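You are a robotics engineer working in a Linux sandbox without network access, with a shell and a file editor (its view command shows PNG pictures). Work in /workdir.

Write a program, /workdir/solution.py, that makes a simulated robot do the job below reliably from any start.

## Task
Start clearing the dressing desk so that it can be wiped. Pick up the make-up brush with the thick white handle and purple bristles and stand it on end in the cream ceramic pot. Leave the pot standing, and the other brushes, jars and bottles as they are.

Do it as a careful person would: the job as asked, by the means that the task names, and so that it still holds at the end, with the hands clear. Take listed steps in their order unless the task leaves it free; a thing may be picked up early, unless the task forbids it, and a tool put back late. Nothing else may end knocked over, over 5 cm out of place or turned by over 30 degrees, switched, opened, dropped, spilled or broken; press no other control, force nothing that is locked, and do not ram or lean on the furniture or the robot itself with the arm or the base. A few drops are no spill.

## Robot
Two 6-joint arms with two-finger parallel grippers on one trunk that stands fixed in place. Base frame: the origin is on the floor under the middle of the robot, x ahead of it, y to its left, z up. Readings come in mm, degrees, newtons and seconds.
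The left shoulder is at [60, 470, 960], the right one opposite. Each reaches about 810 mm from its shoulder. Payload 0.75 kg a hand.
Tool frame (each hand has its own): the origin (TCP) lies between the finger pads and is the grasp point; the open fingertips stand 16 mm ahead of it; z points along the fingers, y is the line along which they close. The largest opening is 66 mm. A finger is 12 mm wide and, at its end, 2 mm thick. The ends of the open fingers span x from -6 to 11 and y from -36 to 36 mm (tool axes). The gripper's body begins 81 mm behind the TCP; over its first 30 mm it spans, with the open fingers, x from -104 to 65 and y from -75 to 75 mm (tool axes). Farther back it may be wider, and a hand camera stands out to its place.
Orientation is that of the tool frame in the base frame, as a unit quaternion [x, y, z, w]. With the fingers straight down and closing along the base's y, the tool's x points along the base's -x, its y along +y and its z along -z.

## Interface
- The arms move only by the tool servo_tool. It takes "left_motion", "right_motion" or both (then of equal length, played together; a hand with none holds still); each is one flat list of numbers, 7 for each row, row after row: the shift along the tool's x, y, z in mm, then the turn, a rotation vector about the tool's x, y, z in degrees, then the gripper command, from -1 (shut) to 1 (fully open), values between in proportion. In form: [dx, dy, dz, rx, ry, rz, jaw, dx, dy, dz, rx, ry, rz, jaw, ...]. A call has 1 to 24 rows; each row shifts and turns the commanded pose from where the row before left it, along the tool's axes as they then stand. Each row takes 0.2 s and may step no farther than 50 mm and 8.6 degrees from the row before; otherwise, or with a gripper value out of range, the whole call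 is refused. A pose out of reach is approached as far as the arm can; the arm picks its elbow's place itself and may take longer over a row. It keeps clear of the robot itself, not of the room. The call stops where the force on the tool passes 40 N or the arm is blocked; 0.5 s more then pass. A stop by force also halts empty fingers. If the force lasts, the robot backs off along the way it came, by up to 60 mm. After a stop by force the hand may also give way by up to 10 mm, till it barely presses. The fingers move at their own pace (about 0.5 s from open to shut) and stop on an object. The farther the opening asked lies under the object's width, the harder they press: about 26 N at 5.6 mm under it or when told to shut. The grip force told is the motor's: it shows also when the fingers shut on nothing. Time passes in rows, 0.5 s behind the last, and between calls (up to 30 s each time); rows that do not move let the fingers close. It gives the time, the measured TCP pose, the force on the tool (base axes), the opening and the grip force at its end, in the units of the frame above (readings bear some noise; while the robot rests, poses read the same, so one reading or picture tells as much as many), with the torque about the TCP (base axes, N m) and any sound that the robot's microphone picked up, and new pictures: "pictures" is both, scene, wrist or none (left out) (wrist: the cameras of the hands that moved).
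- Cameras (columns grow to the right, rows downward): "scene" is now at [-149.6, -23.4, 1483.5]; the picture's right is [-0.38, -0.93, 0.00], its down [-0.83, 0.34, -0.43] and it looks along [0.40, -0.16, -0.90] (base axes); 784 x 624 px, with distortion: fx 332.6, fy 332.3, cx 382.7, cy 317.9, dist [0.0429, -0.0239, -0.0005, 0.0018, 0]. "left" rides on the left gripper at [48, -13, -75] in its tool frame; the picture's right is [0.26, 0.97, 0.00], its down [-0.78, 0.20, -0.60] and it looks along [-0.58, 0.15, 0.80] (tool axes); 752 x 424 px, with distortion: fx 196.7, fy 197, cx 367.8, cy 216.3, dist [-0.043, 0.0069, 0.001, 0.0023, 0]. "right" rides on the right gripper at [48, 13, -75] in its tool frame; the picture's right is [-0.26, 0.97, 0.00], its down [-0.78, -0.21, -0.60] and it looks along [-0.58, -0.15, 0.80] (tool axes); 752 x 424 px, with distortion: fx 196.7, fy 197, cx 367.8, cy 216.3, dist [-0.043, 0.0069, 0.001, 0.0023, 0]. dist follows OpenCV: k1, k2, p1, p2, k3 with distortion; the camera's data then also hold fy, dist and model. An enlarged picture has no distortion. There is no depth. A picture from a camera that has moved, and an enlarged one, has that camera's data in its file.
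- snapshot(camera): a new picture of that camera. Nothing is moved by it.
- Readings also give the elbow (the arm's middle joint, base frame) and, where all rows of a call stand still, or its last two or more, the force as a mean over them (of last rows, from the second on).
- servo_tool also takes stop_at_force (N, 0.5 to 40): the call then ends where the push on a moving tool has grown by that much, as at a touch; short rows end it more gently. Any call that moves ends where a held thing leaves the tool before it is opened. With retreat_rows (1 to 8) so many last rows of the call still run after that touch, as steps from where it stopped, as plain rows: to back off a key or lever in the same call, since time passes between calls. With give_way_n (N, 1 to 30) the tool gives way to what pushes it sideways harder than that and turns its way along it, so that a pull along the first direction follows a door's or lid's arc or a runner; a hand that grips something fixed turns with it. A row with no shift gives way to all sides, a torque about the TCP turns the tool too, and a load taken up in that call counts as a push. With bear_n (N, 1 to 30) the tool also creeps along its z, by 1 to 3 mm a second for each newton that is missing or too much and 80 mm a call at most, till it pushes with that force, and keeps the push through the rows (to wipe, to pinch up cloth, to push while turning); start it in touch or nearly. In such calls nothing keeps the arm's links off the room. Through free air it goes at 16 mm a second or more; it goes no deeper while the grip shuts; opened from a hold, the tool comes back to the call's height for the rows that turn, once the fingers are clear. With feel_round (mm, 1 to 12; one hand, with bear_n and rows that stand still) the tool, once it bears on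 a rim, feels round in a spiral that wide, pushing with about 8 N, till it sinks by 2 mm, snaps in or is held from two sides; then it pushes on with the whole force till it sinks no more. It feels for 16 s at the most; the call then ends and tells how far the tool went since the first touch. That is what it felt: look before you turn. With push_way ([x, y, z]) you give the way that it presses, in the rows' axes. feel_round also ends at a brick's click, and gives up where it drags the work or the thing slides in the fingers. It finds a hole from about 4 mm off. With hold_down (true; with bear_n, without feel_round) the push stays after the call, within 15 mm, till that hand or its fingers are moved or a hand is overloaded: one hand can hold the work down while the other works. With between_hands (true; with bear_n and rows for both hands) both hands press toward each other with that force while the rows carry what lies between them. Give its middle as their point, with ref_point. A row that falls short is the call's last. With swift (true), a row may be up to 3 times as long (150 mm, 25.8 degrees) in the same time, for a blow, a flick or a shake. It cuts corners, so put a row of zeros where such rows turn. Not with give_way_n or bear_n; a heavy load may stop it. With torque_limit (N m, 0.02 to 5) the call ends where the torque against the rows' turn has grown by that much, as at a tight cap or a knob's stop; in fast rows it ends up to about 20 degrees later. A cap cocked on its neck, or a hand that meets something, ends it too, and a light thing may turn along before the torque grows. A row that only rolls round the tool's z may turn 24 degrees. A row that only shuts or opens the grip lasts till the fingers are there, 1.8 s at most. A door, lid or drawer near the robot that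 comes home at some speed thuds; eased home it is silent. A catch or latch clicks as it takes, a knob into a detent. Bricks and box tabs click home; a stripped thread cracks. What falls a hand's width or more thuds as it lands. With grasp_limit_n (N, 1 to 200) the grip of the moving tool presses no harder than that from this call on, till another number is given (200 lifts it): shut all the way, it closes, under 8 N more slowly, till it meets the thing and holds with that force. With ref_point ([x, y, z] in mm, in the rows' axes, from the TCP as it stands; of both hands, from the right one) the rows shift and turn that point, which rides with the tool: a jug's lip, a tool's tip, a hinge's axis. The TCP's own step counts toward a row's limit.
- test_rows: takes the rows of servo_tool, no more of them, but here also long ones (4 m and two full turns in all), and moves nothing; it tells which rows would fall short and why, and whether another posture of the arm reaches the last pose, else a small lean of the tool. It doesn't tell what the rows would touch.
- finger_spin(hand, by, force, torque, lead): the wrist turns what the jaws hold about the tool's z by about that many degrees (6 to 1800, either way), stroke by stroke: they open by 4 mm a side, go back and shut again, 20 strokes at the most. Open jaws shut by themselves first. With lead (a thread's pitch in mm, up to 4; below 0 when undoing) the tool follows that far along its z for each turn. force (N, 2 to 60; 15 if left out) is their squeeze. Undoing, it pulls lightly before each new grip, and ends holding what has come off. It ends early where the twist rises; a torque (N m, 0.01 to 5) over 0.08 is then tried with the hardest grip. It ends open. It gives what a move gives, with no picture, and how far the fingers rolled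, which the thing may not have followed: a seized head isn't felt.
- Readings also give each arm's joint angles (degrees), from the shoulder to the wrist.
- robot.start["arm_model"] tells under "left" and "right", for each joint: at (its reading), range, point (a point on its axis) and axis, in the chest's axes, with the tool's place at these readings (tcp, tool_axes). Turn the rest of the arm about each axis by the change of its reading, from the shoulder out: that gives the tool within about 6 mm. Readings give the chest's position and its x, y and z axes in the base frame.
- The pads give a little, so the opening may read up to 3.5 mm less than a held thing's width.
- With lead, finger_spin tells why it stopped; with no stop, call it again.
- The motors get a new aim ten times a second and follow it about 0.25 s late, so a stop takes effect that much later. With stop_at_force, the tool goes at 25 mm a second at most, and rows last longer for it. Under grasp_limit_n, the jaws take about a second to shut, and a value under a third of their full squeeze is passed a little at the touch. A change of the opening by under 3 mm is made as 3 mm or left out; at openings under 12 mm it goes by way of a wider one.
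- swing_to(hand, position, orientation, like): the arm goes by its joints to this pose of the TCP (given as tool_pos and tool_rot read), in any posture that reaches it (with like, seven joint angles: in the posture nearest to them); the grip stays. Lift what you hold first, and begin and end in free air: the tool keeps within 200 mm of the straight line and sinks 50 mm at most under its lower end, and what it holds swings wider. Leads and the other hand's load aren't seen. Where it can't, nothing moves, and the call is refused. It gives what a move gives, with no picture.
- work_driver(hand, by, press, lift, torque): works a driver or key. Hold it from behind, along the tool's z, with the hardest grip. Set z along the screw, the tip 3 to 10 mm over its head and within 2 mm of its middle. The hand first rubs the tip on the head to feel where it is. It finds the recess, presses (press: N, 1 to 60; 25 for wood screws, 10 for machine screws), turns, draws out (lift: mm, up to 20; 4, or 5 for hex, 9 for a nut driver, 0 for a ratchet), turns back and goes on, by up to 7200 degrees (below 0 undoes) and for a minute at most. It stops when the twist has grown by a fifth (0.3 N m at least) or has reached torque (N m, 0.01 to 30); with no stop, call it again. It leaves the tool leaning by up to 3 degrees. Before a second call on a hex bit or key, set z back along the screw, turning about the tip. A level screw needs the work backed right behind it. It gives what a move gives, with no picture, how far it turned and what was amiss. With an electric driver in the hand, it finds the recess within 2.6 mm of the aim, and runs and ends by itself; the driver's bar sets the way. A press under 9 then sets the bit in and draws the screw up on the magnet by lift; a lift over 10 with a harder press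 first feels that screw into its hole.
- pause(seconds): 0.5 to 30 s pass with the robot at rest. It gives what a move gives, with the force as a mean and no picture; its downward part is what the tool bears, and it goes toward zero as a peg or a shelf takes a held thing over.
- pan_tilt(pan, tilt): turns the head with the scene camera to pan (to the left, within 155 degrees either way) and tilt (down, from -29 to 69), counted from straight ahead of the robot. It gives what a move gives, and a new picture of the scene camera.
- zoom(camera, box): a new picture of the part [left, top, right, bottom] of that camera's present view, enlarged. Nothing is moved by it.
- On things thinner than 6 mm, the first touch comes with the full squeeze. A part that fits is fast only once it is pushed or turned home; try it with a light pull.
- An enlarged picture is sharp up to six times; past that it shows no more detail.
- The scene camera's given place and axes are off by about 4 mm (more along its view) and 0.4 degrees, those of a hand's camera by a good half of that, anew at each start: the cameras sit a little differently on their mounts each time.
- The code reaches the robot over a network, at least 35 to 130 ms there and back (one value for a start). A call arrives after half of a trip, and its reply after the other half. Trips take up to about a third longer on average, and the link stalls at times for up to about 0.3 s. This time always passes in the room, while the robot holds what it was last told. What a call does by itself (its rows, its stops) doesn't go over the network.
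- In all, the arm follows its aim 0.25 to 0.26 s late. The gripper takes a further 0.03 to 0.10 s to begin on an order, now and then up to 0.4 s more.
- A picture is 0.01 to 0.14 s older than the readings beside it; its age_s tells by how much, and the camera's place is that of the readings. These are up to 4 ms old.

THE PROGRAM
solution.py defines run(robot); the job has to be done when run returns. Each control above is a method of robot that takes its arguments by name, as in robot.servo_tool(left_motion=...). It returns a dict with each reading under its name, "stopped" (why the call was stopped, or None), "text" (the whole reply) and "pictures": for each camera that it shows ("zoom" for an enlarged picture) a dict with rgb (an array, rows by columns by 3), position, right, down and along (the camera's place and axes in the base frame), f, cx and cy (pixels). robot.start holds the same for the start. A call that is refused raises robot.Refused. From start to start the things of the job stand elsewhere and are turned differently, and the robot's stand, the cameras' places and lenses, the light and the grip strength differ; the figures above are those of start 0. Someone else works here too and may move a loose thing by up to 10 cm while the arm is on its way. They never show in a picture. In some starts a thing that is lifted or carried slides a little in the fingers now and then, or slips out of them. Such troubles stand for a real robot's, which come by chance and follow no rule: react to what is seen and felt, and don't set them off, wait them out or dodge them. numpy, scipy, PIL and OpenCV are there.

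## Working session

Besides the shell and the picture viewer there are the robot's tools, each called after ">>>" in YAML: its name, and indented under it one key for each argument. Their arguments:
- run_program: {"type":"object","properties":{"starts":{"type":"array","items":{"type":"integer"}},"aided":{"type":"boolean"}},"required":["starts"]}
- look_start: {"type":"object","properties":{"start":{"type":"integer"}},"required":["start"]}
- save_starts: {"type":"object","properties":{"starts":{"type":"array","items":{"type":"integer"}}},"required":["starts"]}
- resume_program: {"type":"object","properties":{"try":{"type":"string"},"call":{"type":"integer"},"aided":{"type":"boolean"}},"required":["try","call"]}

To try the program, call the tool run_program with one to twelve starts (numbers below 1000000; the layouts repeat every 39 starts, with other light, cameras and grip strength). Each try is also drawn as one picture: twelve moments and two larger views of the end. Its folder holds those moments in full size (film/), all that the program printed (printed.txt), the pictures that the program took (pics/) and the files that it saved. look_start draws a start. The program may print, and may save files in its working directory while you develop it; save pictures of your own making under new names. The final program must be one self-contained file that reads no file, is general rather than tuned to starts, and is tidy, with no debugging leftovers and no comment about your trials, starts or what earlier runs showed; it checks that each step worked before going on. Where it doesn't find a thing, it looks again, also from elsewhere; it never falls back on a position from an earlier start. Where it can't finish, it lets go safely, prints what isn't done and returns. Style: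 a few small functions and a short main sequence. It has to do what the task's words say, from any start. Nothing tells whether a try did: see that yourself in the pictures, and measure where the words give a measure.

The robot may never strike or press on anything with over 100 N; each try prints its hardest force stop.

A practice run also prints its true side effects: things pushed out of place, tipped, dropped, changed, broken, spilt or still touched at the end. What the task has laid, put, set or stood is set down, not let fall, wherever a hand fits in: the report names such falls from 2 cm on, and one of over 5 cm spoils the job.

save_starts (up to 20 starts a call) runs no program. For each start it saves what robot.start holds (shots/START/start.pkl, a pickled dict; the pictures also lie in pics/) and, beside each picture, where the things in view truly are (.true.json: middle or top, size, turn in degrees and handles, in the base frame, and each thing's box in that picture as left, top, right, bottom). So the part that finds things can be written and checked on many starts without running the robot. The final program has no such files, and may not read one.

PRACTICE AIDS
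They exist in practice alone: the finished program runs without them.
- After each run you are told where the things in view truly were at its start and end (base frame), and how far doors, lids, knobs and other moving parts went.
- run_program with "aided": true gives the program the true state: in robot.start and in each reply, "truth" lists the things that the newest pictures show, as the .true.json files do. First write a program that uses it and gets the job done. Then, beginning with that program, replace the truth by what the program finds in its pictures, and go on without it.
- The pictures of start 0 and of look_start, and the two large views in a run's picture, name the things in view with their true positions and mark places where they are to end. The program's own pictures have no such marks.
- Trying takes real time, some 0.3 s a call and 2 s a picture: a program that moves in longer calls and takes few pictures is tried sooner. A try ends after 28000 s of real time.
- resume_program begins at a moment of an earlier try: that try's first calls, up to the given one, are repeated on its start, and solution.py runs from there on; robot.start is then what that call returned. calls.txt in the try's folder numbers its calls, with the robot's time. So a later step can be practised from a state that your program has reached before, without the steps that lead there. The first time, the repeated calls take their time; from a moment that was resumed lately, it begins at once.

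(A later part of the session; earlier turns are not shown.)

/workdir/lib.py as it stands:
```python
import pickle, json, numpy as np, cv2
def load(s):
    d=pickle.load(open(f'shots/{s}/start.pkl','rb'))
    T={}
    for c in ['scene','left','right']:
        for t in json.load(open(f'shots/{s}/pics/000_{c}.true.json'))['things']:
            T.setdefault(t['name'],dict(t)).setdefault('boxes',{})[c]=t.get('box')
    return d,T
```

```bash
cd /workdir; python3 -c "
from lib import *
for s in [0,1,2,9,16,26]:
    d,T=load(s)
    b=np.array(T['blush brush']['centre'])
    print(s)
    for k,t in T.items():
        if 'size' in t: print('   %-26s'%k, np.array(t['centre'])-b*[1,1,0], t.get('size'), t.get('yaw'), t.get('foot_top_z'))
        else: print('   ',k,t)
ims=[]
for s in range(39):
    d,T=load(s)
    im=d['pictures']['scene']['rgb']
    bx=T['blush brush']['boxes'].get('scene')
    if bx is None: print('no scene',s); bx=[380,250,390,260]
    cx,cy=(bx[0]+bx[2])//2,(bx[1]+bx[3])//2
    c=cv2.getRectSubPix(im,(200,150),(cx,cy+10))
    c=cv2.resize(c,None,fx=2,fy=2,interpolation=cv2.INTER_CUBIC)
    cv2.putText(c,str(s),(5,20),0,0.7,(255,255,0),2)
    ims.append(c)
ims.append(ims[0]*0)
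for k in range(2):
    g=np.vstack([np.hstack(ims[k*20+i*4:k*20+i*4+4]) for i in range(5)])
    cv2.imwrite(f'pics/m{k}.png',g[:,:,::-1])
"
```

```text
0
   blush brush                [  0.   0. 757.] [16.0, 22.0, 161.0] 160.0 [748.0, 766.0]
   brush pot                  [ -65. -149.  798.] [80.0, 78.0, 95.0] 135.0 [750.0, 845.0]
    lotion pump {'name': 'lotion pump', 'centre': [533.0, -38.0, 907.0], 'handles': [[531.0, -38.0, 915.0]], 'moves': 'slides', 'axis': [0.0, 0.0, -1.0], 'now': -0.0, 'shut_open': [0.0, 9.0], 'box': [275, 167, 284, 184], 'boxes': {'scene': [275, 167, 284, 184], 'left': [257, 244, 270, 271], 'right': [449, 259, 461, 279]}}
   face powder jar lid        [ -5.  62. 791.] [61.0, 61.0, 18.0] -100.0 [782.0, 800.0]
   toner cap                  [  37. -139.  903.] [51.0, 51.0, 37.0] -90.0 [885.0, 922.0]
   eyeliner pen               [-140.  127.  754.] [8.0, 8.0, 99.0] -34.0 [750.0, 758.0]
   lip brush                  [-86.  11. 753.] [7.0, 7.0, 150.0] 153.0 [749.0, 758.0]
   face powder jar            [ -5.  62. 769.] [62.0, 62.0, 39.0] -100.0 [750.0, 789.0]
   eyeliner pen cap           [-174.  147.  754.] [8.0, 8.0, 31.0] -30.0 [750.0, 758.0]
   cleansing balm jar lid     [ 17. 135. 790.] [74.0, 74.0, 24.0] -90.0 [778.0, 802.0]
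   powder brush               [-63. 178. 757.] [21.0, 21.0, 182.0] 120.0 [742.0, 771.0]
   lotion pump bottle         [ 50. -60. 822.] [50.0, 50.0, 144.0] -90.0 [750.0, 894.0]
   cleansing balm jar         [ 17. 135. 767.] [64.0, 64.0, 35.0] -90.0 [750.0, 785.0]
   face cream jar lid         [ 15. 208. 793.] [73.0, 73.0, 18.0] -70.0 [784.0, 802.0]
   toner bottle               [  37. -139.  827.] [49.0, 49.0, 154.0] -90.0 [750.0, 904.0]
   face cream jar             [ 15. 208. 770.] [70.0, 70.0, 41.0] -70.0 [750.0, 791.0]
1
   blush brush                [  0.   0. 757.] [16.0, 22.0, 161.0] 160.0 [748.0, 766.0]
   brush pot                  [-105. -114.  798.] [80.0, 78.0, 95.0] -15.0 [750.0, 845.0]
    lotion pump {'name': 'lotion pump', 'centre': [483.0, -139.0, 907.0], 'handles': [[481.0, -138.0, 915.0]], 'moves': 'slides', 'axis': [0.0, 0.0, -1.0], 'now': -0.0, 'shut_open': [0.0, 9.0], 'box': [431, 195, 441, 213], 'boxes': {'scene': [431, 195, 441, 213], 'left': None, 'right': None}}
   face powder jar lid        [ -5.  63. 791.] [61.0, 61.0, 18.0] -100.0 [782.0, 800.0]
   cleansing balm jar lid     [ 17. 135. 790.] [74.0, 74.0, 24.0] -90.0 [778.0, 802.0]
   tissue pack                [  75. -383. 1144.] [171.0, 129.0, 200.0] -89.0 [1044.0, 1244.0]
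   toner cap                  [  37. -138.  903.] [51.0, 51.0, 37.0] -90.0 [885.0, 922.0]
   face powder jar            [ -5.  63. 769.] [62.0, 62.0, 39.0] -100.0 [750.0, 789.0]
   face cream jar lid         [ 15. 209. 793.] [73.0, 73.0, 18.0] -70.0 [784.0, 802.0]
   powder brush               [-63. 179. 757.] [21.0, 21.0, 182.0] 120.0 [742.0, 771.0]
   eyeliner pen               [-140.  128.  754.] [8.0, 8.0, 99.0] -34.0 [750.0, 758.0]
   cleansing balm jar         [ 17. 135. 767.] [64.0, 64.0, 35.0] -90.0 [750.0, 785.0]
   lip brush                  [-86.  12. 753.] [7.0, 7.0, 150.0] 153.0 [749.0, 758.0]
   lotion pump bottle         [ 50. -59. 822.] [50.0, 50.0, 144.0] -90.0 [750.0, 894.0]
   foundation cap             [ 11. 262. 804.] [23.0, 23.0, 23.0] -84.0 [792.0, 815.0]
   eyeliner pen cap           [-174.  148.  754.] [8.0, 8.0, 31.0] -30.0 [750.0, 758.0]
2
   blush brush                [  0.   0. 757.] [16.0, 22.0, 161.0] 160.0 [748.0, 766.0]
   brush pot                  [-173. -118.  798.] [80.0, 78.0, 95.0] 112.0 [750.0, 845.0]
   toner cap                  [  37. -138.  903.] [51.0, 51.0, 37.0] -90.0 [885.0, 922.0]
    lotion pump {'name': 'lotion pump', 'centre': [483.0, -39.0, 907.0], 'handles': [[481.0, -38.0, 915.0]], 'moves': 'slides', 'axis': [0.0, 0.0, -1.0], 'now': -0.0, 'shut_open': [0.0, 9.0], 'box': [344, 185, 354, 205], 'boxes': {'scene': [344, 185, 354, 205], 'left': None, 'right': None}}
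   tissue pack                [  75. -383. 1144.] [171.0, 129.0, 200.0] -89.0 [1044.0, 1244.0]
   face powder jar lid        [ -5.  63. 791.] [61.0, 61.0, 18.0] -100.0 [782.0, 800.0]
   cleansing balm jar lid     [ 17. 135. 790.] [74.0, 74.0, 24.0] -90.0 [778.0, 802.0]
   face cream jar lid         [ 15. 209. 793.] [73.0, 73.0, 18.0] -70.0 [784.0, 802.0]
   eyeliner pen               [-140.  128.  754.] [8.0, 8.0, 99.0] -34.0 [750.0, 758.0]
   face powder jar            [ -5.  63. 769.] [62.0, 62.0, 39.0] -100.0 [750.0, 789.0]
   powder brush               [-63. 179. 757.] [21.0, 21.0, 182.0] 120.0 [742.0, 771.0]
   cleansing balm jar         [ 17. 135. 767.] [64.0, 64.0, 35.0] -90.0 [750.0, 785.0]
   eyeliner pen cap           [-174.  148.  754.] [8.0, 8.0, 31.0] -30.0 [750.0, 758.0]
   foundation cap             [ 11. 262. 804.] [23.0, 23.0, 23.0] -84.0 [792.0, 815.0]
   lip brush                  [-86.  12. 753.] [7.0, 7.0, 150.0] 153.0 [749.0, 758.0]
   face cream jar             [ 15. 209. 770.] [70.0, 70.0, 41.0] -70.0 [750.0, 791.0]
9
   blush brush                [  0.   0. 757.] [16.0, 22.0, 161.0] 160.0 [748.0, 766.0]
   brush pot                  [-176. -109.  798.] [80.0, 78.0, 95.0] -39.0 [750.0, 845.0]
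   tissue pack                [  75. -383. 1144.] [171.0, 129.0, 200.0] -89.0 [1044.0, 1244.0]
   toner cap                  [  37. -138.  903.] [51.0, 51.0, 37.0] -90.0 [885.0, 922.0]
    lotion pump {'name': 'lotion pump', 'centre': [533.0, -139.0, 907.0], 'handles': [[531.0, -138.0, 915.0]], 'moves': 'slides', 'axis': [0.0, 0.0, -1.0], 'now': -0.0, 'shut_open': [0.0, 9.0], 'box': [259, 208, 271, 227], 'boxes': {'scene': [259, 208, 271, 227], 'left': None, 'right': None}}
   toner bottle               [  37. -138.  827.] [49.0, 49.0, 154.0] -90.0 [750.0, 904.0]
   eyebrow pencil cap         [-76. 456. 755.] [10.0, 10.0, 25.0] 54.0 [750.0, 760.0]
   lotion pump bottle         [ 50. -59. 822.] [50.0, 50.0, 144.0] -90.0 [750.0, 894.0]
   eyebrow pencil             [-49. 441. 755.] [10.0, 10.0, 78.0] 58.0 [750.0, 760.0]
    curtain {'name': 'curtain', 'centre': [556.0, 509.0, 1209.0], 'corners': [[655.0, 307.0, 1800.0], [609.0, 700.0, 1900.0], [480.0, 568.0, 874.0], [640.0, 290.0, 1900.0]], 'top_z': 1902.0, 'own_corners': [[598.0, 643.0, 770.0], [635.0, 342.0, 767.0], [640.0, 290.0, 1900.0], [609.0, 700.0, 1900.0]], 'lies_open': 0.05, 'box': [-19, 290, 33, 372], 'boxes': {'scene': [-19, 290, 33, 372], 'left': [150, 151, 379, 431], 'right': None}}
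   lipstick cap               [184. 864. 800.] [19.0, 19.0, 46.0] -73.0 [777.0, 823.0]
   lipstick                   [184. 864. 782.] [19.0, 19.0, 65.0] -73.0 [750.0, 815.0]
    pencil drawer {'name': 'pencil drawer', 'centre': [300.0, 391.0, 691.0], 'handles': [[173.0, 385.0, 705.0]], 'moves': 'slides', 'axis': [-1.0, 0.0, 0.0], 'now': 68.0, 'shut_open': [0.0, 190.0], 'box': [-19, 464, 156, 551], 'boxes': {'scene': [-19, 464, 156, 551], 'left': None, 'right': None}}
   lip brush                  [-86.  12. 753.] [7.0, 7.0, 150.0] 153.0 [749.0, 758.0]
   eyeliner brush             [-77. 362. 753.] [6.0, 6.0, 172.0] -37.0 [749.0, 757.0]
   face powder jar lid        [ -5.  63. 791.] [61.0, 61.0, 18.0] -100.0 [782.0, 800.0]
16
   blush brush                [  0.   0. 757.] [16.0, 22.0, 161.0] 160.0 [748.0, 766.0]
   brush pot                  [-214.  -25.  798.] [80.0, 78.0, 95.0] 75.0 [750.0, 845.0]
   toner cap                  [  37. -138.  903.] [51.0, 51.0, 37.0] -90.0 [885.0, 922.0]
    lotion pump {'name': 'lotion pump', 'centre': [583.0, -89.0, 907.0], 'handles': [[581.0, -88.0, 915.0]], 'moves': 'slides', 'axis': [0.0, 0.0, -1.0], 'now': -0.0, 'shut_open': [0.0, 9.0], 'box': [399, 255, 407, 269], 'boxes': {'scene': [399, 255, 407, 269], 'left': None, 'right': None}}
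   toner bottle               [  37. -138.  827.] [49.0, 49.0, 154.0] -90.0 [750.0, 904.0]
   eyeliner pen cap           [-174.  148.  754.] [8.0, 8.0, 31.0] -30.0 [750.0, 758.0]
   lotion pump bottle         [ 50. -59. 822.] [50.0, 50.0, 144.0] -90.0 [750.0, 894.0]
   eyeliner pen               [-140.  128.  754.] [8.0, 8.0, 99.0] -34.0 [750.0, 758.0]
   tissue pack                [  75. -383. 1144.] [171.0, 129.0, 200.0] -89.0 [1044.0, 1244.0]
   lip brush                  [-86.  12. 753.] [7.0, 7.0, 150.0] 153.0 [749.0, 758.0]
   lip liner                  [-110.  269.  754.] [8.0, 8.0, 84.0] -173.0 [750.0, 758.0]
   powder brush               [-63. 178. 757.] [21.0, 21.0, 182.0] 120.0 [742.0, 771.0]
   face powder jar lid        [ -5.  63. 791.] [61.0, 61.0, 18.0] -100.0 [782.0, 800.0]
   cleansing balm jar lid     [ 17. 135. 790.] [74.0, 74.0, 24.0] -90.0 [778.0, 802.0]
   lip liner cap              [-77. 274. 754.] [8.0, 8.0, 27.0] -172.0 [750.0, 758.0]
   face cream jar lid         [ 15. 209. 793.] [73.0, 73.0, 18.0] -70.0 [784.0, 802.0]
26
   blush brush                [  0.   0. 757.] [16.0, 22.0, 161.0] 160.0 [748.0, 766.0]
   brush pot                  [ -63. -123.  798.] [80.0, 78.0, 95.0] -142.0 [750.0, 845.0]
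   toner cap                  [  37. -139.  903.] [51.0, 51.0, 37.0] -90.0 [885.0, 922.0]
    lotion pump {'name': 'lotion pump', 'centre': [583.0, -138.0, 907.0], 'handles': [[581.0, -138.0, 915.0]], 'moves': 'slides', 'axis': [0.0, 0.0, -1.0], 'now': -0.0, 'shut_open': [0.0, 9.0], 'box': [371, 290, 378, 304], 'boxes': {'scene': [371, 290, 378, 304], 'left': None, 'right': [451, 250, 465, 272]}}
   eyeliner pen cap           [-174.  147.  754.] [8.0, 8.0, 31.0] -30.0 [750.0, 758.0]
   eyeliner pen               [-140.  127.  754.] [8.0, 8.0, 99.0] -34.0 [750.0, 758.0]
   toner bottle               [  37. -139.  827.] [49.0, 49.0, 154.0] -90.0 [750.0, 904.0]
   tissue pack                [  75. -384. 1144.] [171.0, 129.0, 200.0] -89.0 [1044.0, 1244.0]
   lip liner                  [-110.  268.  754.] [8.0, 8.0, 84.0] -173.0 [750.0, 758.0]
   powder brush               [-63. 178. 757.] [21.0, 21.0, 182.0] 120.0 [742.0, 771.0]
   lotion pump bottle         [ 50. -60. 822.] [50.0, 50.0, 144.0] -90.0 [750.0, 894.0]
   face powder jar lid        [ -5.  62. 791.] [61.0, 61.0, 18.0] -100.0 [782.0, 800.0]
   lip liner cap              [-77. 273. 754.] [8.0, 8.0, 27.0] -172.0 [750.0, 758.0]
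   face cream jar lid         [ 15. 208. 793.] [73.0, 73.0, 18.0] -70.0 [784.0, 802.0]
   cleansing balm jar lid     [ 17. 135. 790.] [74.0, 74.0, 24.0] -90.0 [778.0, 802.0]
   lip brush                  [-86.  11. 753.] [7.0, 7.0, 150.0] 153.0 [749.0, 758.0]
```

View /workdir/pics/m0.png

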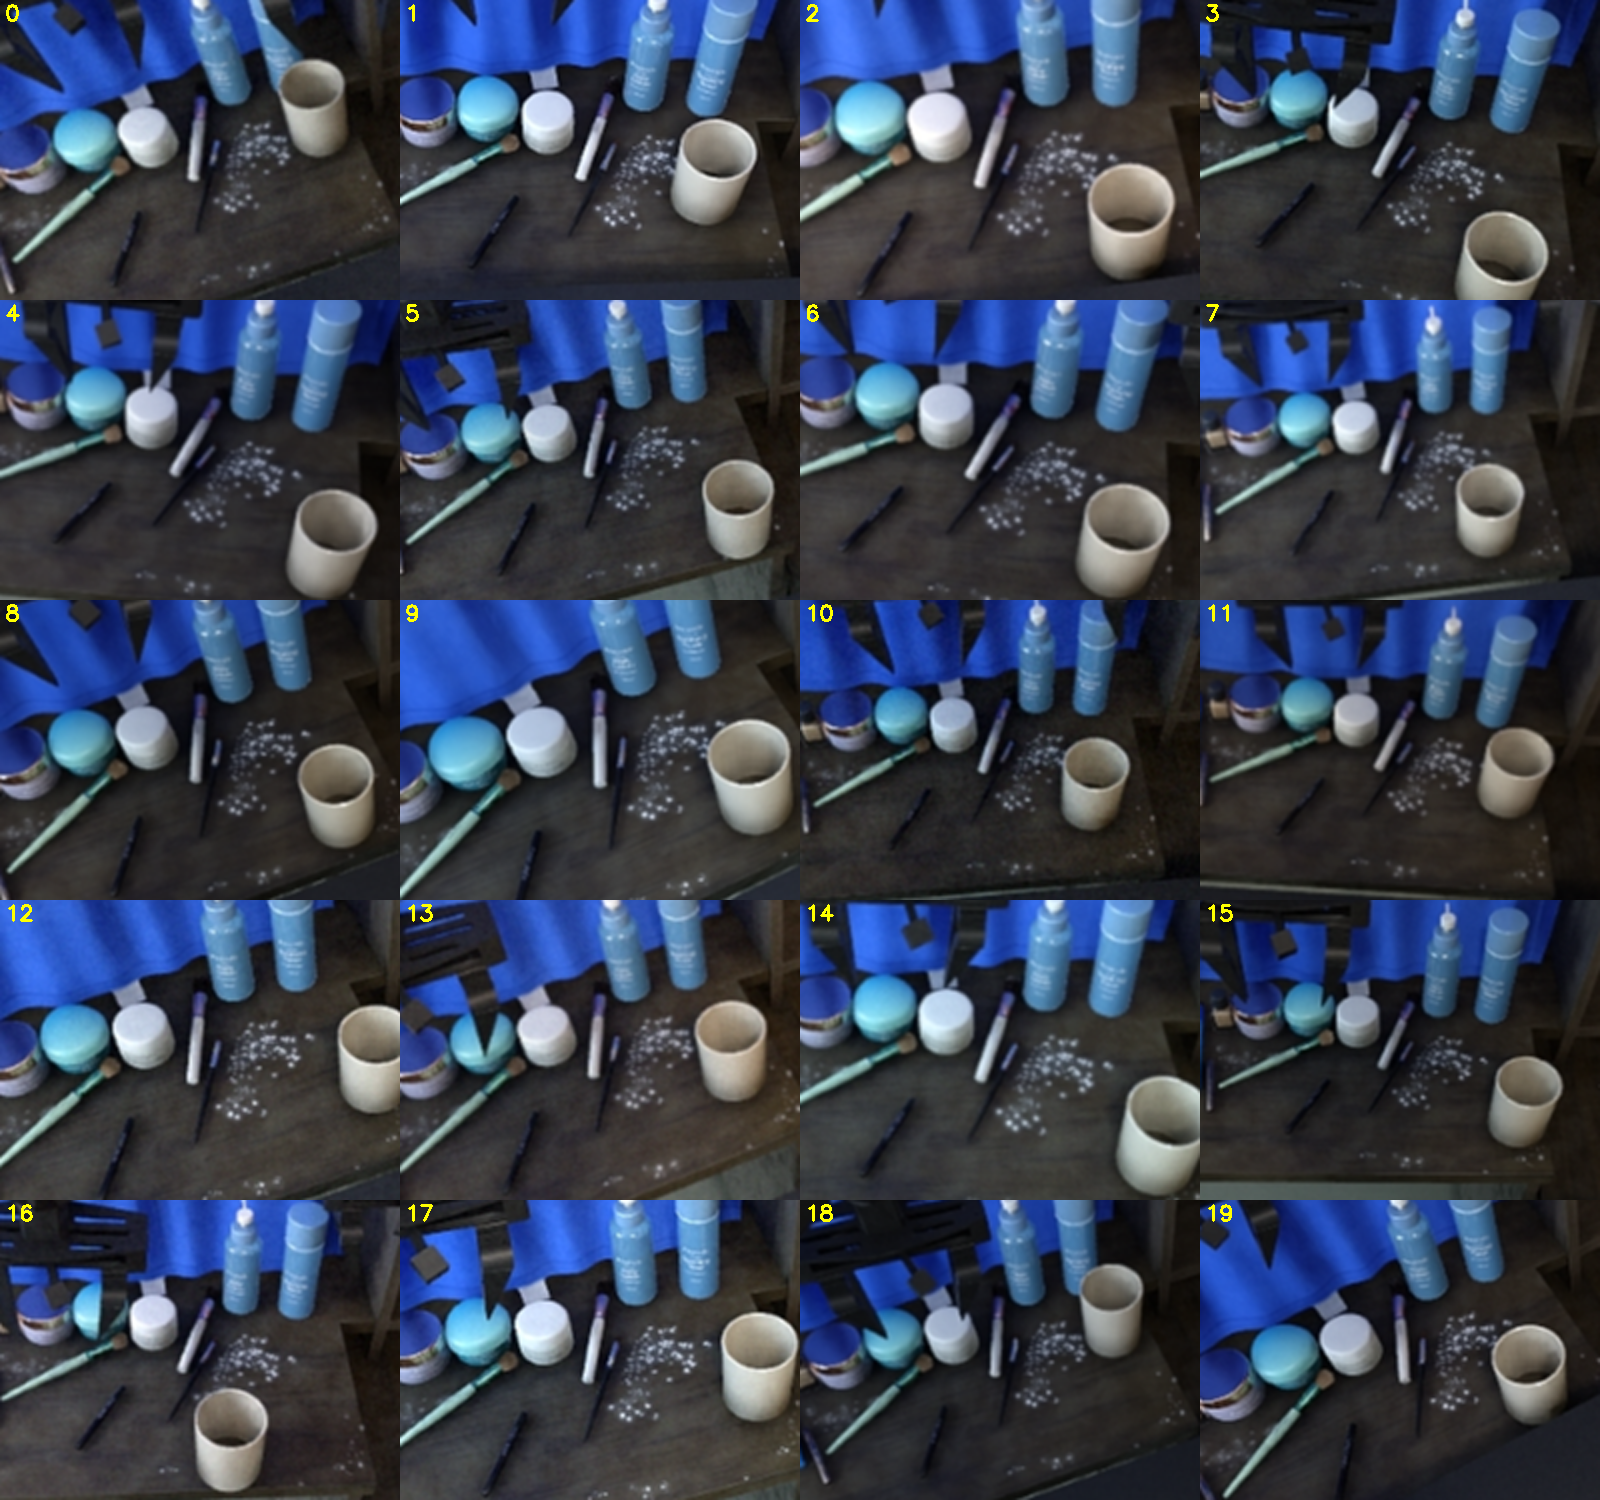

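```bash
cd /workdir; cat > solution.py <<'E'
import numpy as np, pickle
from scipy.spatial.transform import Rotation as Rot, Slerp

def pose(r,h):
    return np.array(r[h+'_tool_pos']), Rot.from_quat(r[h+'_tool_rot'])
def frame(z,y):
    z=np.array(z,float);z/=np.linalg.norm(z);y=np.array(y,float);y-=z*(y@z);y/=np.linalg.norm(y)
    return Rot.from_matrix(np.c_[np.cross(y,z),y,z])
class Arm:
    def __init__(s,robot,h):
        s.robot=robot;s.h=h;s.p,s.R=pose(robot.start,h);s.jaw=1
    def go(s,p,R,jaw=None,step=30,turn=7,**kw):
        if jaw is not None:s.jaw=jaw
        p=np.array(p,float)
        n=int(max(1,np.ceil(np.linalg.norm(p-s.p)/step),np.ceil(np.degrees((s.R.inv()*R).magnitude())/turn)))
        rv=(s.R.inv()*R).as_rotvec()/n; dp=(p-s.p)/n
        rows=[]
        for i in range(n):
            rows.append([*s.R.inv().apply(dp),*np.degrees(rv),s.jaw]); s.R=s.R*Rot.from_rotvec(rv)
        s.p=p
        for i in range(0,n,24):
            r=s.robot.servo_tool(**{s.h+'_motion':[float(v) for row in rows[i:i+24] for v in row]},**kw)
        q,Q=pose(r,s.h)
        print(s.h,'err',(q-p).round(1),np.degrees((Q*R.inv()).as_rotvec()).round(1),r['stopped'],r[s.h+'_force'],r[s.h+'_joint angles'],r[s.h+'_gripper_width'])
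        return r
def run(robot):
    L=Arm(robot,'left');R=Arm(robot,'right')
    down=frame([0,0,-1],[0,1,0])
    r=L.go([300,300,1050],down); print(r['text'])
    r=R.go([260,-300,1080],down)
    r=robot.pan_tilt(pan=0,tilt=50); print(r['text'])
    r=robot.zoom(camera='scene',box=[310,220,470,350]); print(r['text'], {k:v for k,v in r['pictures']['zoom'].items() if k!='rgb'},r['pictures']['zoom']['rgb'].shape)
    r=robot.zoom(camera='scene',box=[250,180,550,420])
    r=R.go([300,-100,1080],down)
    r=R.go([330,0,1080],frame([0,0,-1],[0,1,0]))
    robot.pan_tilt(pan=0,tilt=40)
    robot.zoom(camera='scene',box=[250,150,530,400])
    r=R.go([330,0,1080],frame([0,0,-1],[-1,0,0]))
    robot.zoom(camera='scene',box=[250,150,530,400])
    r=R.go([300,0,1080],frame([0,1,0],[-1,0,0]))
    robot.zoom(camera='scene',box=[300,200,580,450])
    r=R.go([300,0,1080],frame([0,1,0],[-1,0,0]),jaw=0,pictures='both')
    robot.zoom(camera='scene',box=[300,200,580,450])
    r=R.go([300,0,1080],frame([0,1,0],[-0.7,0,-0.7]),jaw=0,pictures='both')
    robot.zoom(camera='scene',box=[300,200,580,450])
    r=R.go([300,0,1080],frame([0,1,0],[-0.7,0,0.7]),jaw=0,pictures='both')
    robot.zoom(camera='scene',box=[300,200,580,450])
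E
```

```text
(no output)
```

>>> run_program:
  starts: [0]
  aided: true

```text
start 0: the program ran to its end; ended at 23 s after 19 calls; force stops 0; side effects: none; picture: runs/003_start0/film.png
truly, at the start (base frame, mm): blush brush middle [481.0, 22.0, 757.0], turned 160.0 degrees; brush pot middle [416.0, -127.0, 798.0], turned 135.0 degrees; lotion pump middle [533.0, -38.0, 907.0], slid to -0.0 (shut 0.0, open 9.0); face powder jar lid middle [476.0, 84.0, 791.0], turned -100.0 degrees; toner cap middle [518.0, -117.0, 903.0], turned -90.0 degrees; eyeliner pen middle [341.0, 149.0, 754.0], turned -34.0 degrees; lip brush middle [395.0, 33.0, 753.0], turned 153.0 degrees; face powder jar middle [476.0, 84.0, 769.0], turned -100.0 degrees; eyeliner pen cap middle [307.0, 169.0, 754.0], turned -30.0 degrees; cleansing balm jar lid middle [498.0, 157.0, 790.0], turned -90.0 degrees; powder brush middle [418.0, 200.0, 757.0], turned 120.0 degrees; lotion pump bottle middle [531.0, -38.0, 822.0], turned -90.0 degrees; cleansing balm jar middle [498.0, 157.0, 767.0], turned -90.0 degrees; face cream jar lid middle [496.0, 230.0, 793.0], turned -70.0 degrees; toner bottle middle [518.0, -117.0, 827.0], turned -90.0 degrees; face cream jar middle [496.0, 230.0, 770.0], turned -70.0 degrees
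truly, at the end (base frame, mm): blush brush middle [481.0, 22.0, 757.0], turned 160.0 degrees; brush pot middle [416.0, -127.0, 798.0], turned 135.0 degrees; toner cap middle [518.0, -117.0, 903.0], turned -90.0 degrees; lotion pump middle [533.0, -38.0, 907.0], slid to -0.0 (shut 0.0, open 9.0); lip liner middle [371.0, 290.0, 754.0], turned -173.0 degrees; lip balm middle [399.0, 335.0, 757.0], turned -174.0 degrees; foundation cap middle [492.0, 283.0, 804.0], turned -84.0 degrees; lip liner cap middle [404.0, 295.0, 754.0], turned -172.0 degrees; lip balm cap middle [423.0, 340.0, 757.0], turned -169.0 degrees; eyeliner pen cap middle [307.0, 169.0, 754.0], turned -30.0 degrees; eyeliner brush middle [404.0, 383.0, 753.0], turned -37.0 degrees; eyebrow brush middle [449.0, 319.0, 756.0], turned -85.0 degrees; face cream jar lid middle [496.0, 230.0, 793.0], turned -70.0 degrees; eyeliner pen middle [341.0, 149.0, 754.0], turned -34.0 degrees; foundation bottle middle [492.0, 283.0, 777.0], turned -84.0 degrees; eyeshadow brush middle [442.0, 385.0, 755.0], turned 157.0 degrees
truly, parts that move: lotion pump slides from 0 (shut) to 9 (open) mm: -0 at the start, -0 to -0 on the way, -0 at the end
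elbow: [60.1, 470.1, 1266.0]
right_tool_pos: [260.7, -127.7, 1078.7]
right_tool_rot: [0.0, 1.0, -0.005, -0.003]
right_force: [0.3, 0.6, 1.2]
right_torque: [0.06, -0.17, -0.04]
right_gripper_width: 66.0
right_finger_force: 0.0
right_joint angles: [59.6, 8.0, 0.0, 76.3, 0.0, 96.4, 59.6]
right_elbow: [110.9, -382.9, 1249.0]
left joints allow a turn about the tool's z of: [210.0, -140.0]
chest position: [-0.3, -0.1, 960.0]
chest axes: [[1.0, 0.0, 0.0], [0.0, 1.0, 0.0], [0.0, 0.0, 1.0]]
head pan, tilt: [-22.2, 64.4]
right err [ 1.2  1.2 -0.3] [0.1 0.1 0. ] None [8.9, 8.3, 7.2] [40.3, -17.9, 0.0, 104.9, 0.1, 93.0, 40.2] 66.0
time: 5.2
left_tool_pos: [302.3, 300.1, 1045.3]
left_tool_rot: [-0.001, 1.0, 0.002, -0.004]
left_force: [9.1, -7.0, 3.3]
left_torque: [0.28, 0.22, -0.02]
left_gripper_width: 66.0
left_finger_force: 0.0
left_joint angles: [34.9, -11.5, 0.0, 105.4, 0.2, 86.6, 35.0]
left_elbow: [59.1, 471.1, 1266.1]
right_tool_pos: [260.8, -299.9, 1079.3]
right_tool_rot: [0.001, 1.0, 0.0, -0.002]
right_force: [8.5, 8.5, 5.7]
right_torque: [0.02, -0.16, -0.03]
right_gripper_width: 66.0
right_finger_force: 0.0
right_joint angles: [40.1, -18.0, 0.0, 105.1, 0.2, 93.0, 40.2]
right_elbow: [33.0, -492.9, 1264.0]
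chest position: [-0.3, -0.1, 960.0]
chest axes: [[1.0, 0.0, 0.0], [0.0, 1.0, 0.0], [0.0, 0.0, 1.0]]
head pan, tilt: [0.0, 50.0]
4.85 times; it has an f, cx and cy of its own {'position': array([-1.2920e+02,  1.0000e-01,  1.5012e+03]), 'right': array([ 4.e-04, -1.e+00,  0.e+00]), 'down': array([-7.661e-01, -3.000e-04, -6.427e-01]), 'along': array([ 6.427e-01,  2.000e-04, -7.661e-01]), 'f': 1614.6, 'cx': 357.2, 'cy': 473.6, 'age_s': 0.023} (630, 784, 3)
right err [ 1.  -1.5  1.8] [0.1 0.  0.1] None [-10.6, -17.7, -11.8] [56.8, 17.0, 0.0, 63.0, 0.1, 99.9, 56.6] 66.0
right err [ -5.6 -29.8   2.2] [ 0.2 -0.1  0.1] None [-4.0, -8.9, -2.9] [59.0, 45.2, 0.0, 14.2, 0.0, 120.4, 58.9] 66.0
right err [ -7.6 -27.6  -3.1] [-0.4  0.2 -0.4] None [-4.9, -7.4, -4.6] [59.3, 45.4, 0.0, 14.8, -0.1, 120.2, -30.4] 66.0
right err [ -9.4 -26.4   6.9] [ 0.1 -1.   0.3] None [1.7, 2.8, 7.1] [46.4, 5.2, 0.0, 118.5, 120.0, 53.2, -134.9] 66.0
right err [ -8.3 -27.1   6.3] [ 0.5 -0.7  0. ] None [-0.9, 2.6, 4.8] [46.4, 5.3, 0.0, 118.8, 120.9, 53.4, -135.5] 32.9
right err [ -9.2 -28.    4.4] [0.  4.  0.3] None [-3.8, -1.7, 0.8] [46.2, 5.4, 0.0, 119.0, 120.3, 53.6, -175.6] 32.9
right err [ -9.1 -28.4   3.6] [-0.2  3.7  0.4] None [0.7, -2.2, 0.8] [46.2, 5.4, 0.0, 118.9, 119.9, 53.6, -85.6] 32.9
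```

```bash
cd /workdir; ls runs/003_start0 runs/003_start0/pics; cat runs/003_start0/calls.txt | cut -c1-200; head -30 runs/003_start0/printed.txt
```

```text
runs/003_start0:
calls.txt
film
film.png
pics
printed.txt
solution.py

runs/003_start0/pics:
000_left.json
000_left.png
000_right.json
000_right.png
000_scene.json
000_scene.png
003_scene.json
003_scene.png
004_zoom.json
004_zoom.png
005_zoom.json
005_zoom.png
008_scene.json
008_scene.png
009_zoom.json
009_zoom.png
011_zoom.json
011_zoom.png
014_zoom.json
014_zoom.png
015_right.json
015_right.png
015_scene.json
015_scene.png
016_zoom.json
016_zoom.png
017_right.json
017_right.png
017_scene.json
017_scene.png
018_zoom.json
018_zoom.png
019_right.json
019_right.png
019_scene.json
019_scene.png
020_zoom.json
020_zoom.png
1 2.2 s servo_tool
2 3.9 s servo_tool
3 5.2 s pan_tilt
4 5.3 s zoom
5 5.3 s zoom
6 7.4 s servo_tool
7 8.7 s servo_tool
8 9.9 s pan_tilt
9 9.9 s zoom
10 13.4 s servo_tool
11 13.4 s zoom
12 16.7 s servo_tool
13 16.7 s zoom
14 17.7 s servo_tool
15 17.8 s zoom
16 19.8 s servo_tool
17 19.9 s zoom
18 23.2 s servo_tool
19 23.2 s zoom
left err [ 2.7 -1.2 -4. ] [0.2 0.5 0. ] None [10.7, -7.7, 6.1] [35.1, -11.3, 0.0, 105.1, 0.1, 86.7, 35.1] 66.0
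time: 2.2
left_tool_pos: [302.7, 298.8, 1046.0]
left_tool_rot: [0.0, 1.0, 0.002, -0.004]
left_force: [10.7, -7.7, 6.1]
left_torque: [0.32, 0.22, 0.04]
left_gripper_width: 66.0
left_finger_force: 0.1
left_joint angles: [35.1, -11.3, 0.0, 105.1, 0.1, 86.7, 35.1]
left_elbow: [60.1, 470.1, 1266.0]
right_tool_pos: [260.7, -127.7, 1078.7]
right_tool_rot: [0.0, 1.0, -0.005, -0.003]
right_force: [0.3, 0.6, 1.2]
right_torque: [0.06, -0.17, -0.04]
right_gripper_width: 66.0
right_finger_force: 0.0
right_joint angles: [59.6, 8.0, 0.0, 76.3, 0.0, 96.4, 59.6]
right_elbow: [110.9, -382.9, 1249.0]
left joints allow a turn about the tool's z of: [210.0, -140.0]
chest position: [-0.3, -0.1, 960.0]
chest axes: [[1.0, 0.0, 0.0], [0.0, 1.0, 0.0], [0.0, 0.0, 1.0]]
head pan, tilt: [-22.2, 64.4]
right err [ 1.2  1.2 -0.3] [0.1 0.1 0. ] None [8.9, 8.3, 7.2] [40.3, -17.9, 0.0, 104.9, 0.1, 93.0, 40.2] 66.0
time: 5.2
left_tool_pos: [302.3, 300.1, 1045.3]
left_tool_rot: [-0.001, 1.0, 0.002, -0.004]
left_force: [9.1, -7.0, 3.3]
left_torque: [0.28, 0.22, -0.02]
left_gripper_width: 66.0
left_finger_force: 0.0
```

View /workdir/runs/003_start0/film.png

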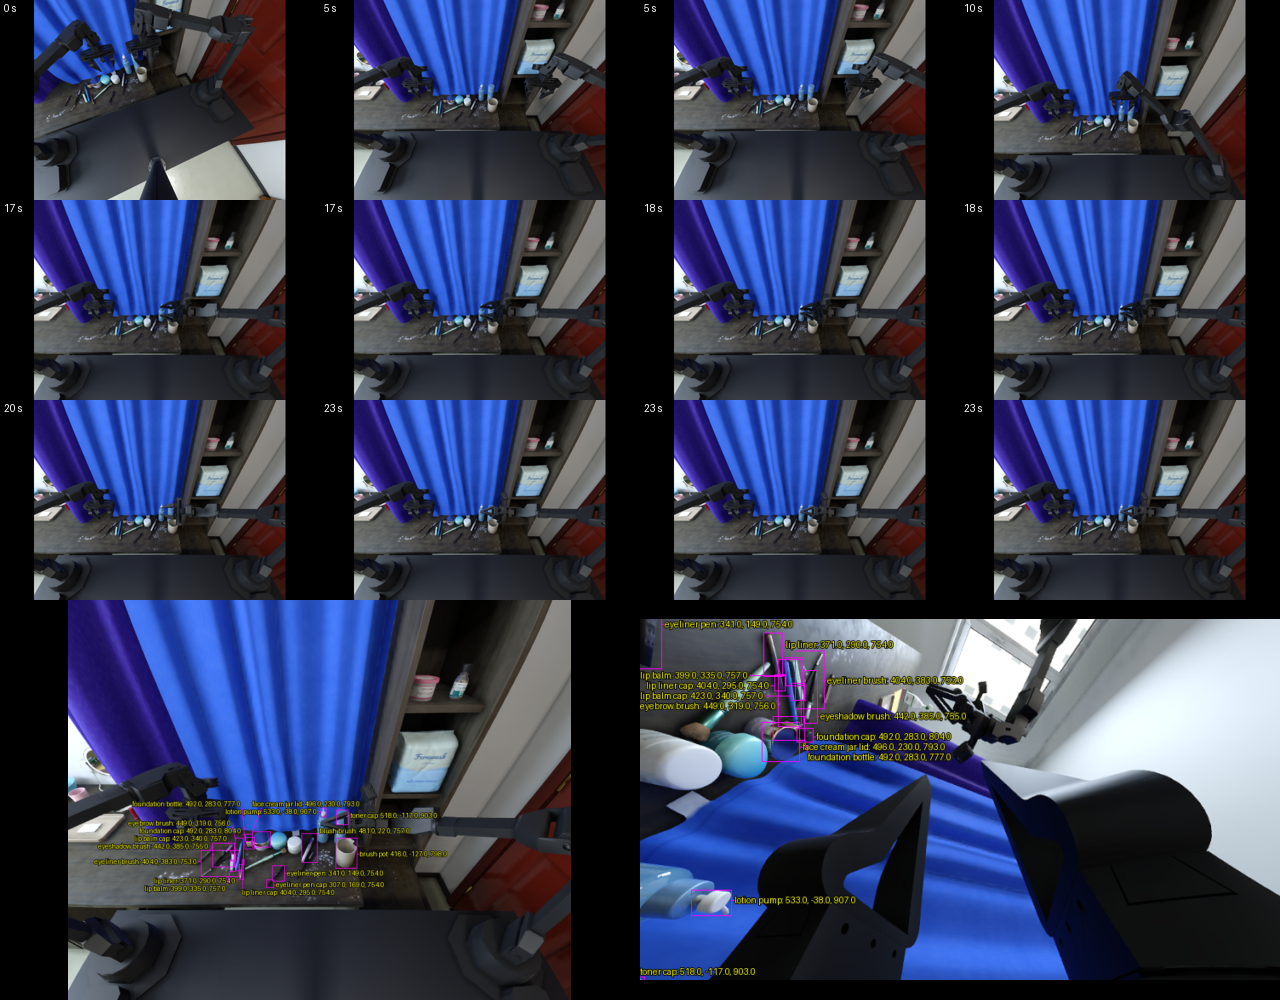

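View /workdir/runs/003_start0/pics/004_zoom.png

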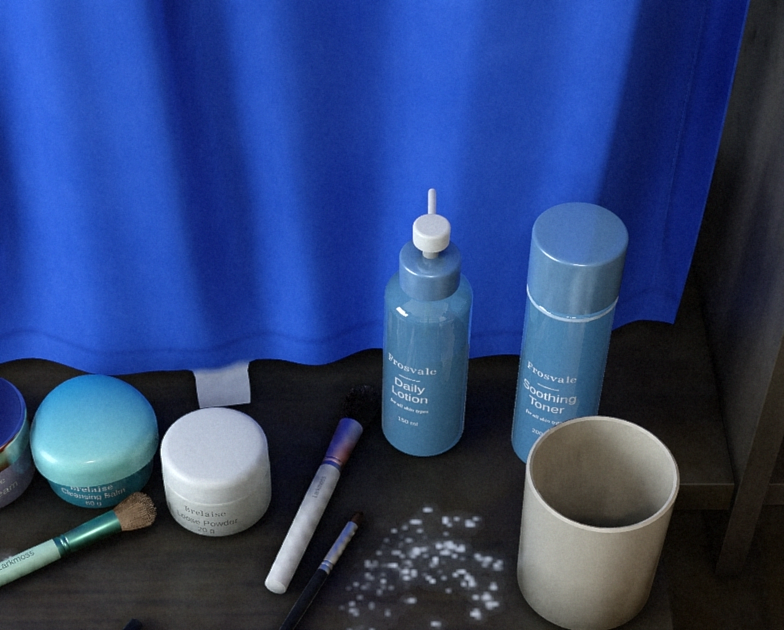

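```bash
cd /workdir; cat > mont.py <<'E'
import sys,cv2,numpy as np
def mont(files,out,cols=2,w=784,gamma=1.0):
    ims=[]
    for f in files:
        im=cv2.imread(f) if isinstance(f,str) else f
        if gamma!=1: im=(255*(im/255.)**gamma).astype(np.uint8)
        im=cv2.resize(im,(w,int(im.shape[0]*w/im.shape[1])),interpolation=cv2.INTER_AREA if im.shape[1]>w else cv2.INTER_CUBIC)
        if isinstance(f,str): cv2.putText(im,'/'.join(f.split('/')[-3::2]),(4,16),0,0.5,(0,255,255),1)
        ims.append(im)
    h=max(i.shape[0] for i in ims)
    ims=[np.pad(i,((0,h-i.shape[0]),(0,0),(0,0))) for i in ims]
    while len(ims)%cols: ims.append(ims[0]*0)
    cv2.imwrite(out,np.vstack([np.hstack(ims[i:i+cols]) for i in range(0,len(ims),cols)]))
if __name__=='__main__':
    mont(sys.argv[5:],sys.argv[1],int(sys.argv[2]),int(sys.argv[3]),float(sys.argv[4]))
E
cd runs/003_start0/pics; python3 /workdir/mont.py /workdir/pics/a.png 2 784 0.6 005_zoom.png 009_zoom.png 011_zoom.png 014_zoom.png 018_zoom.png 020_zoom.png
```

```text
(no output)
```

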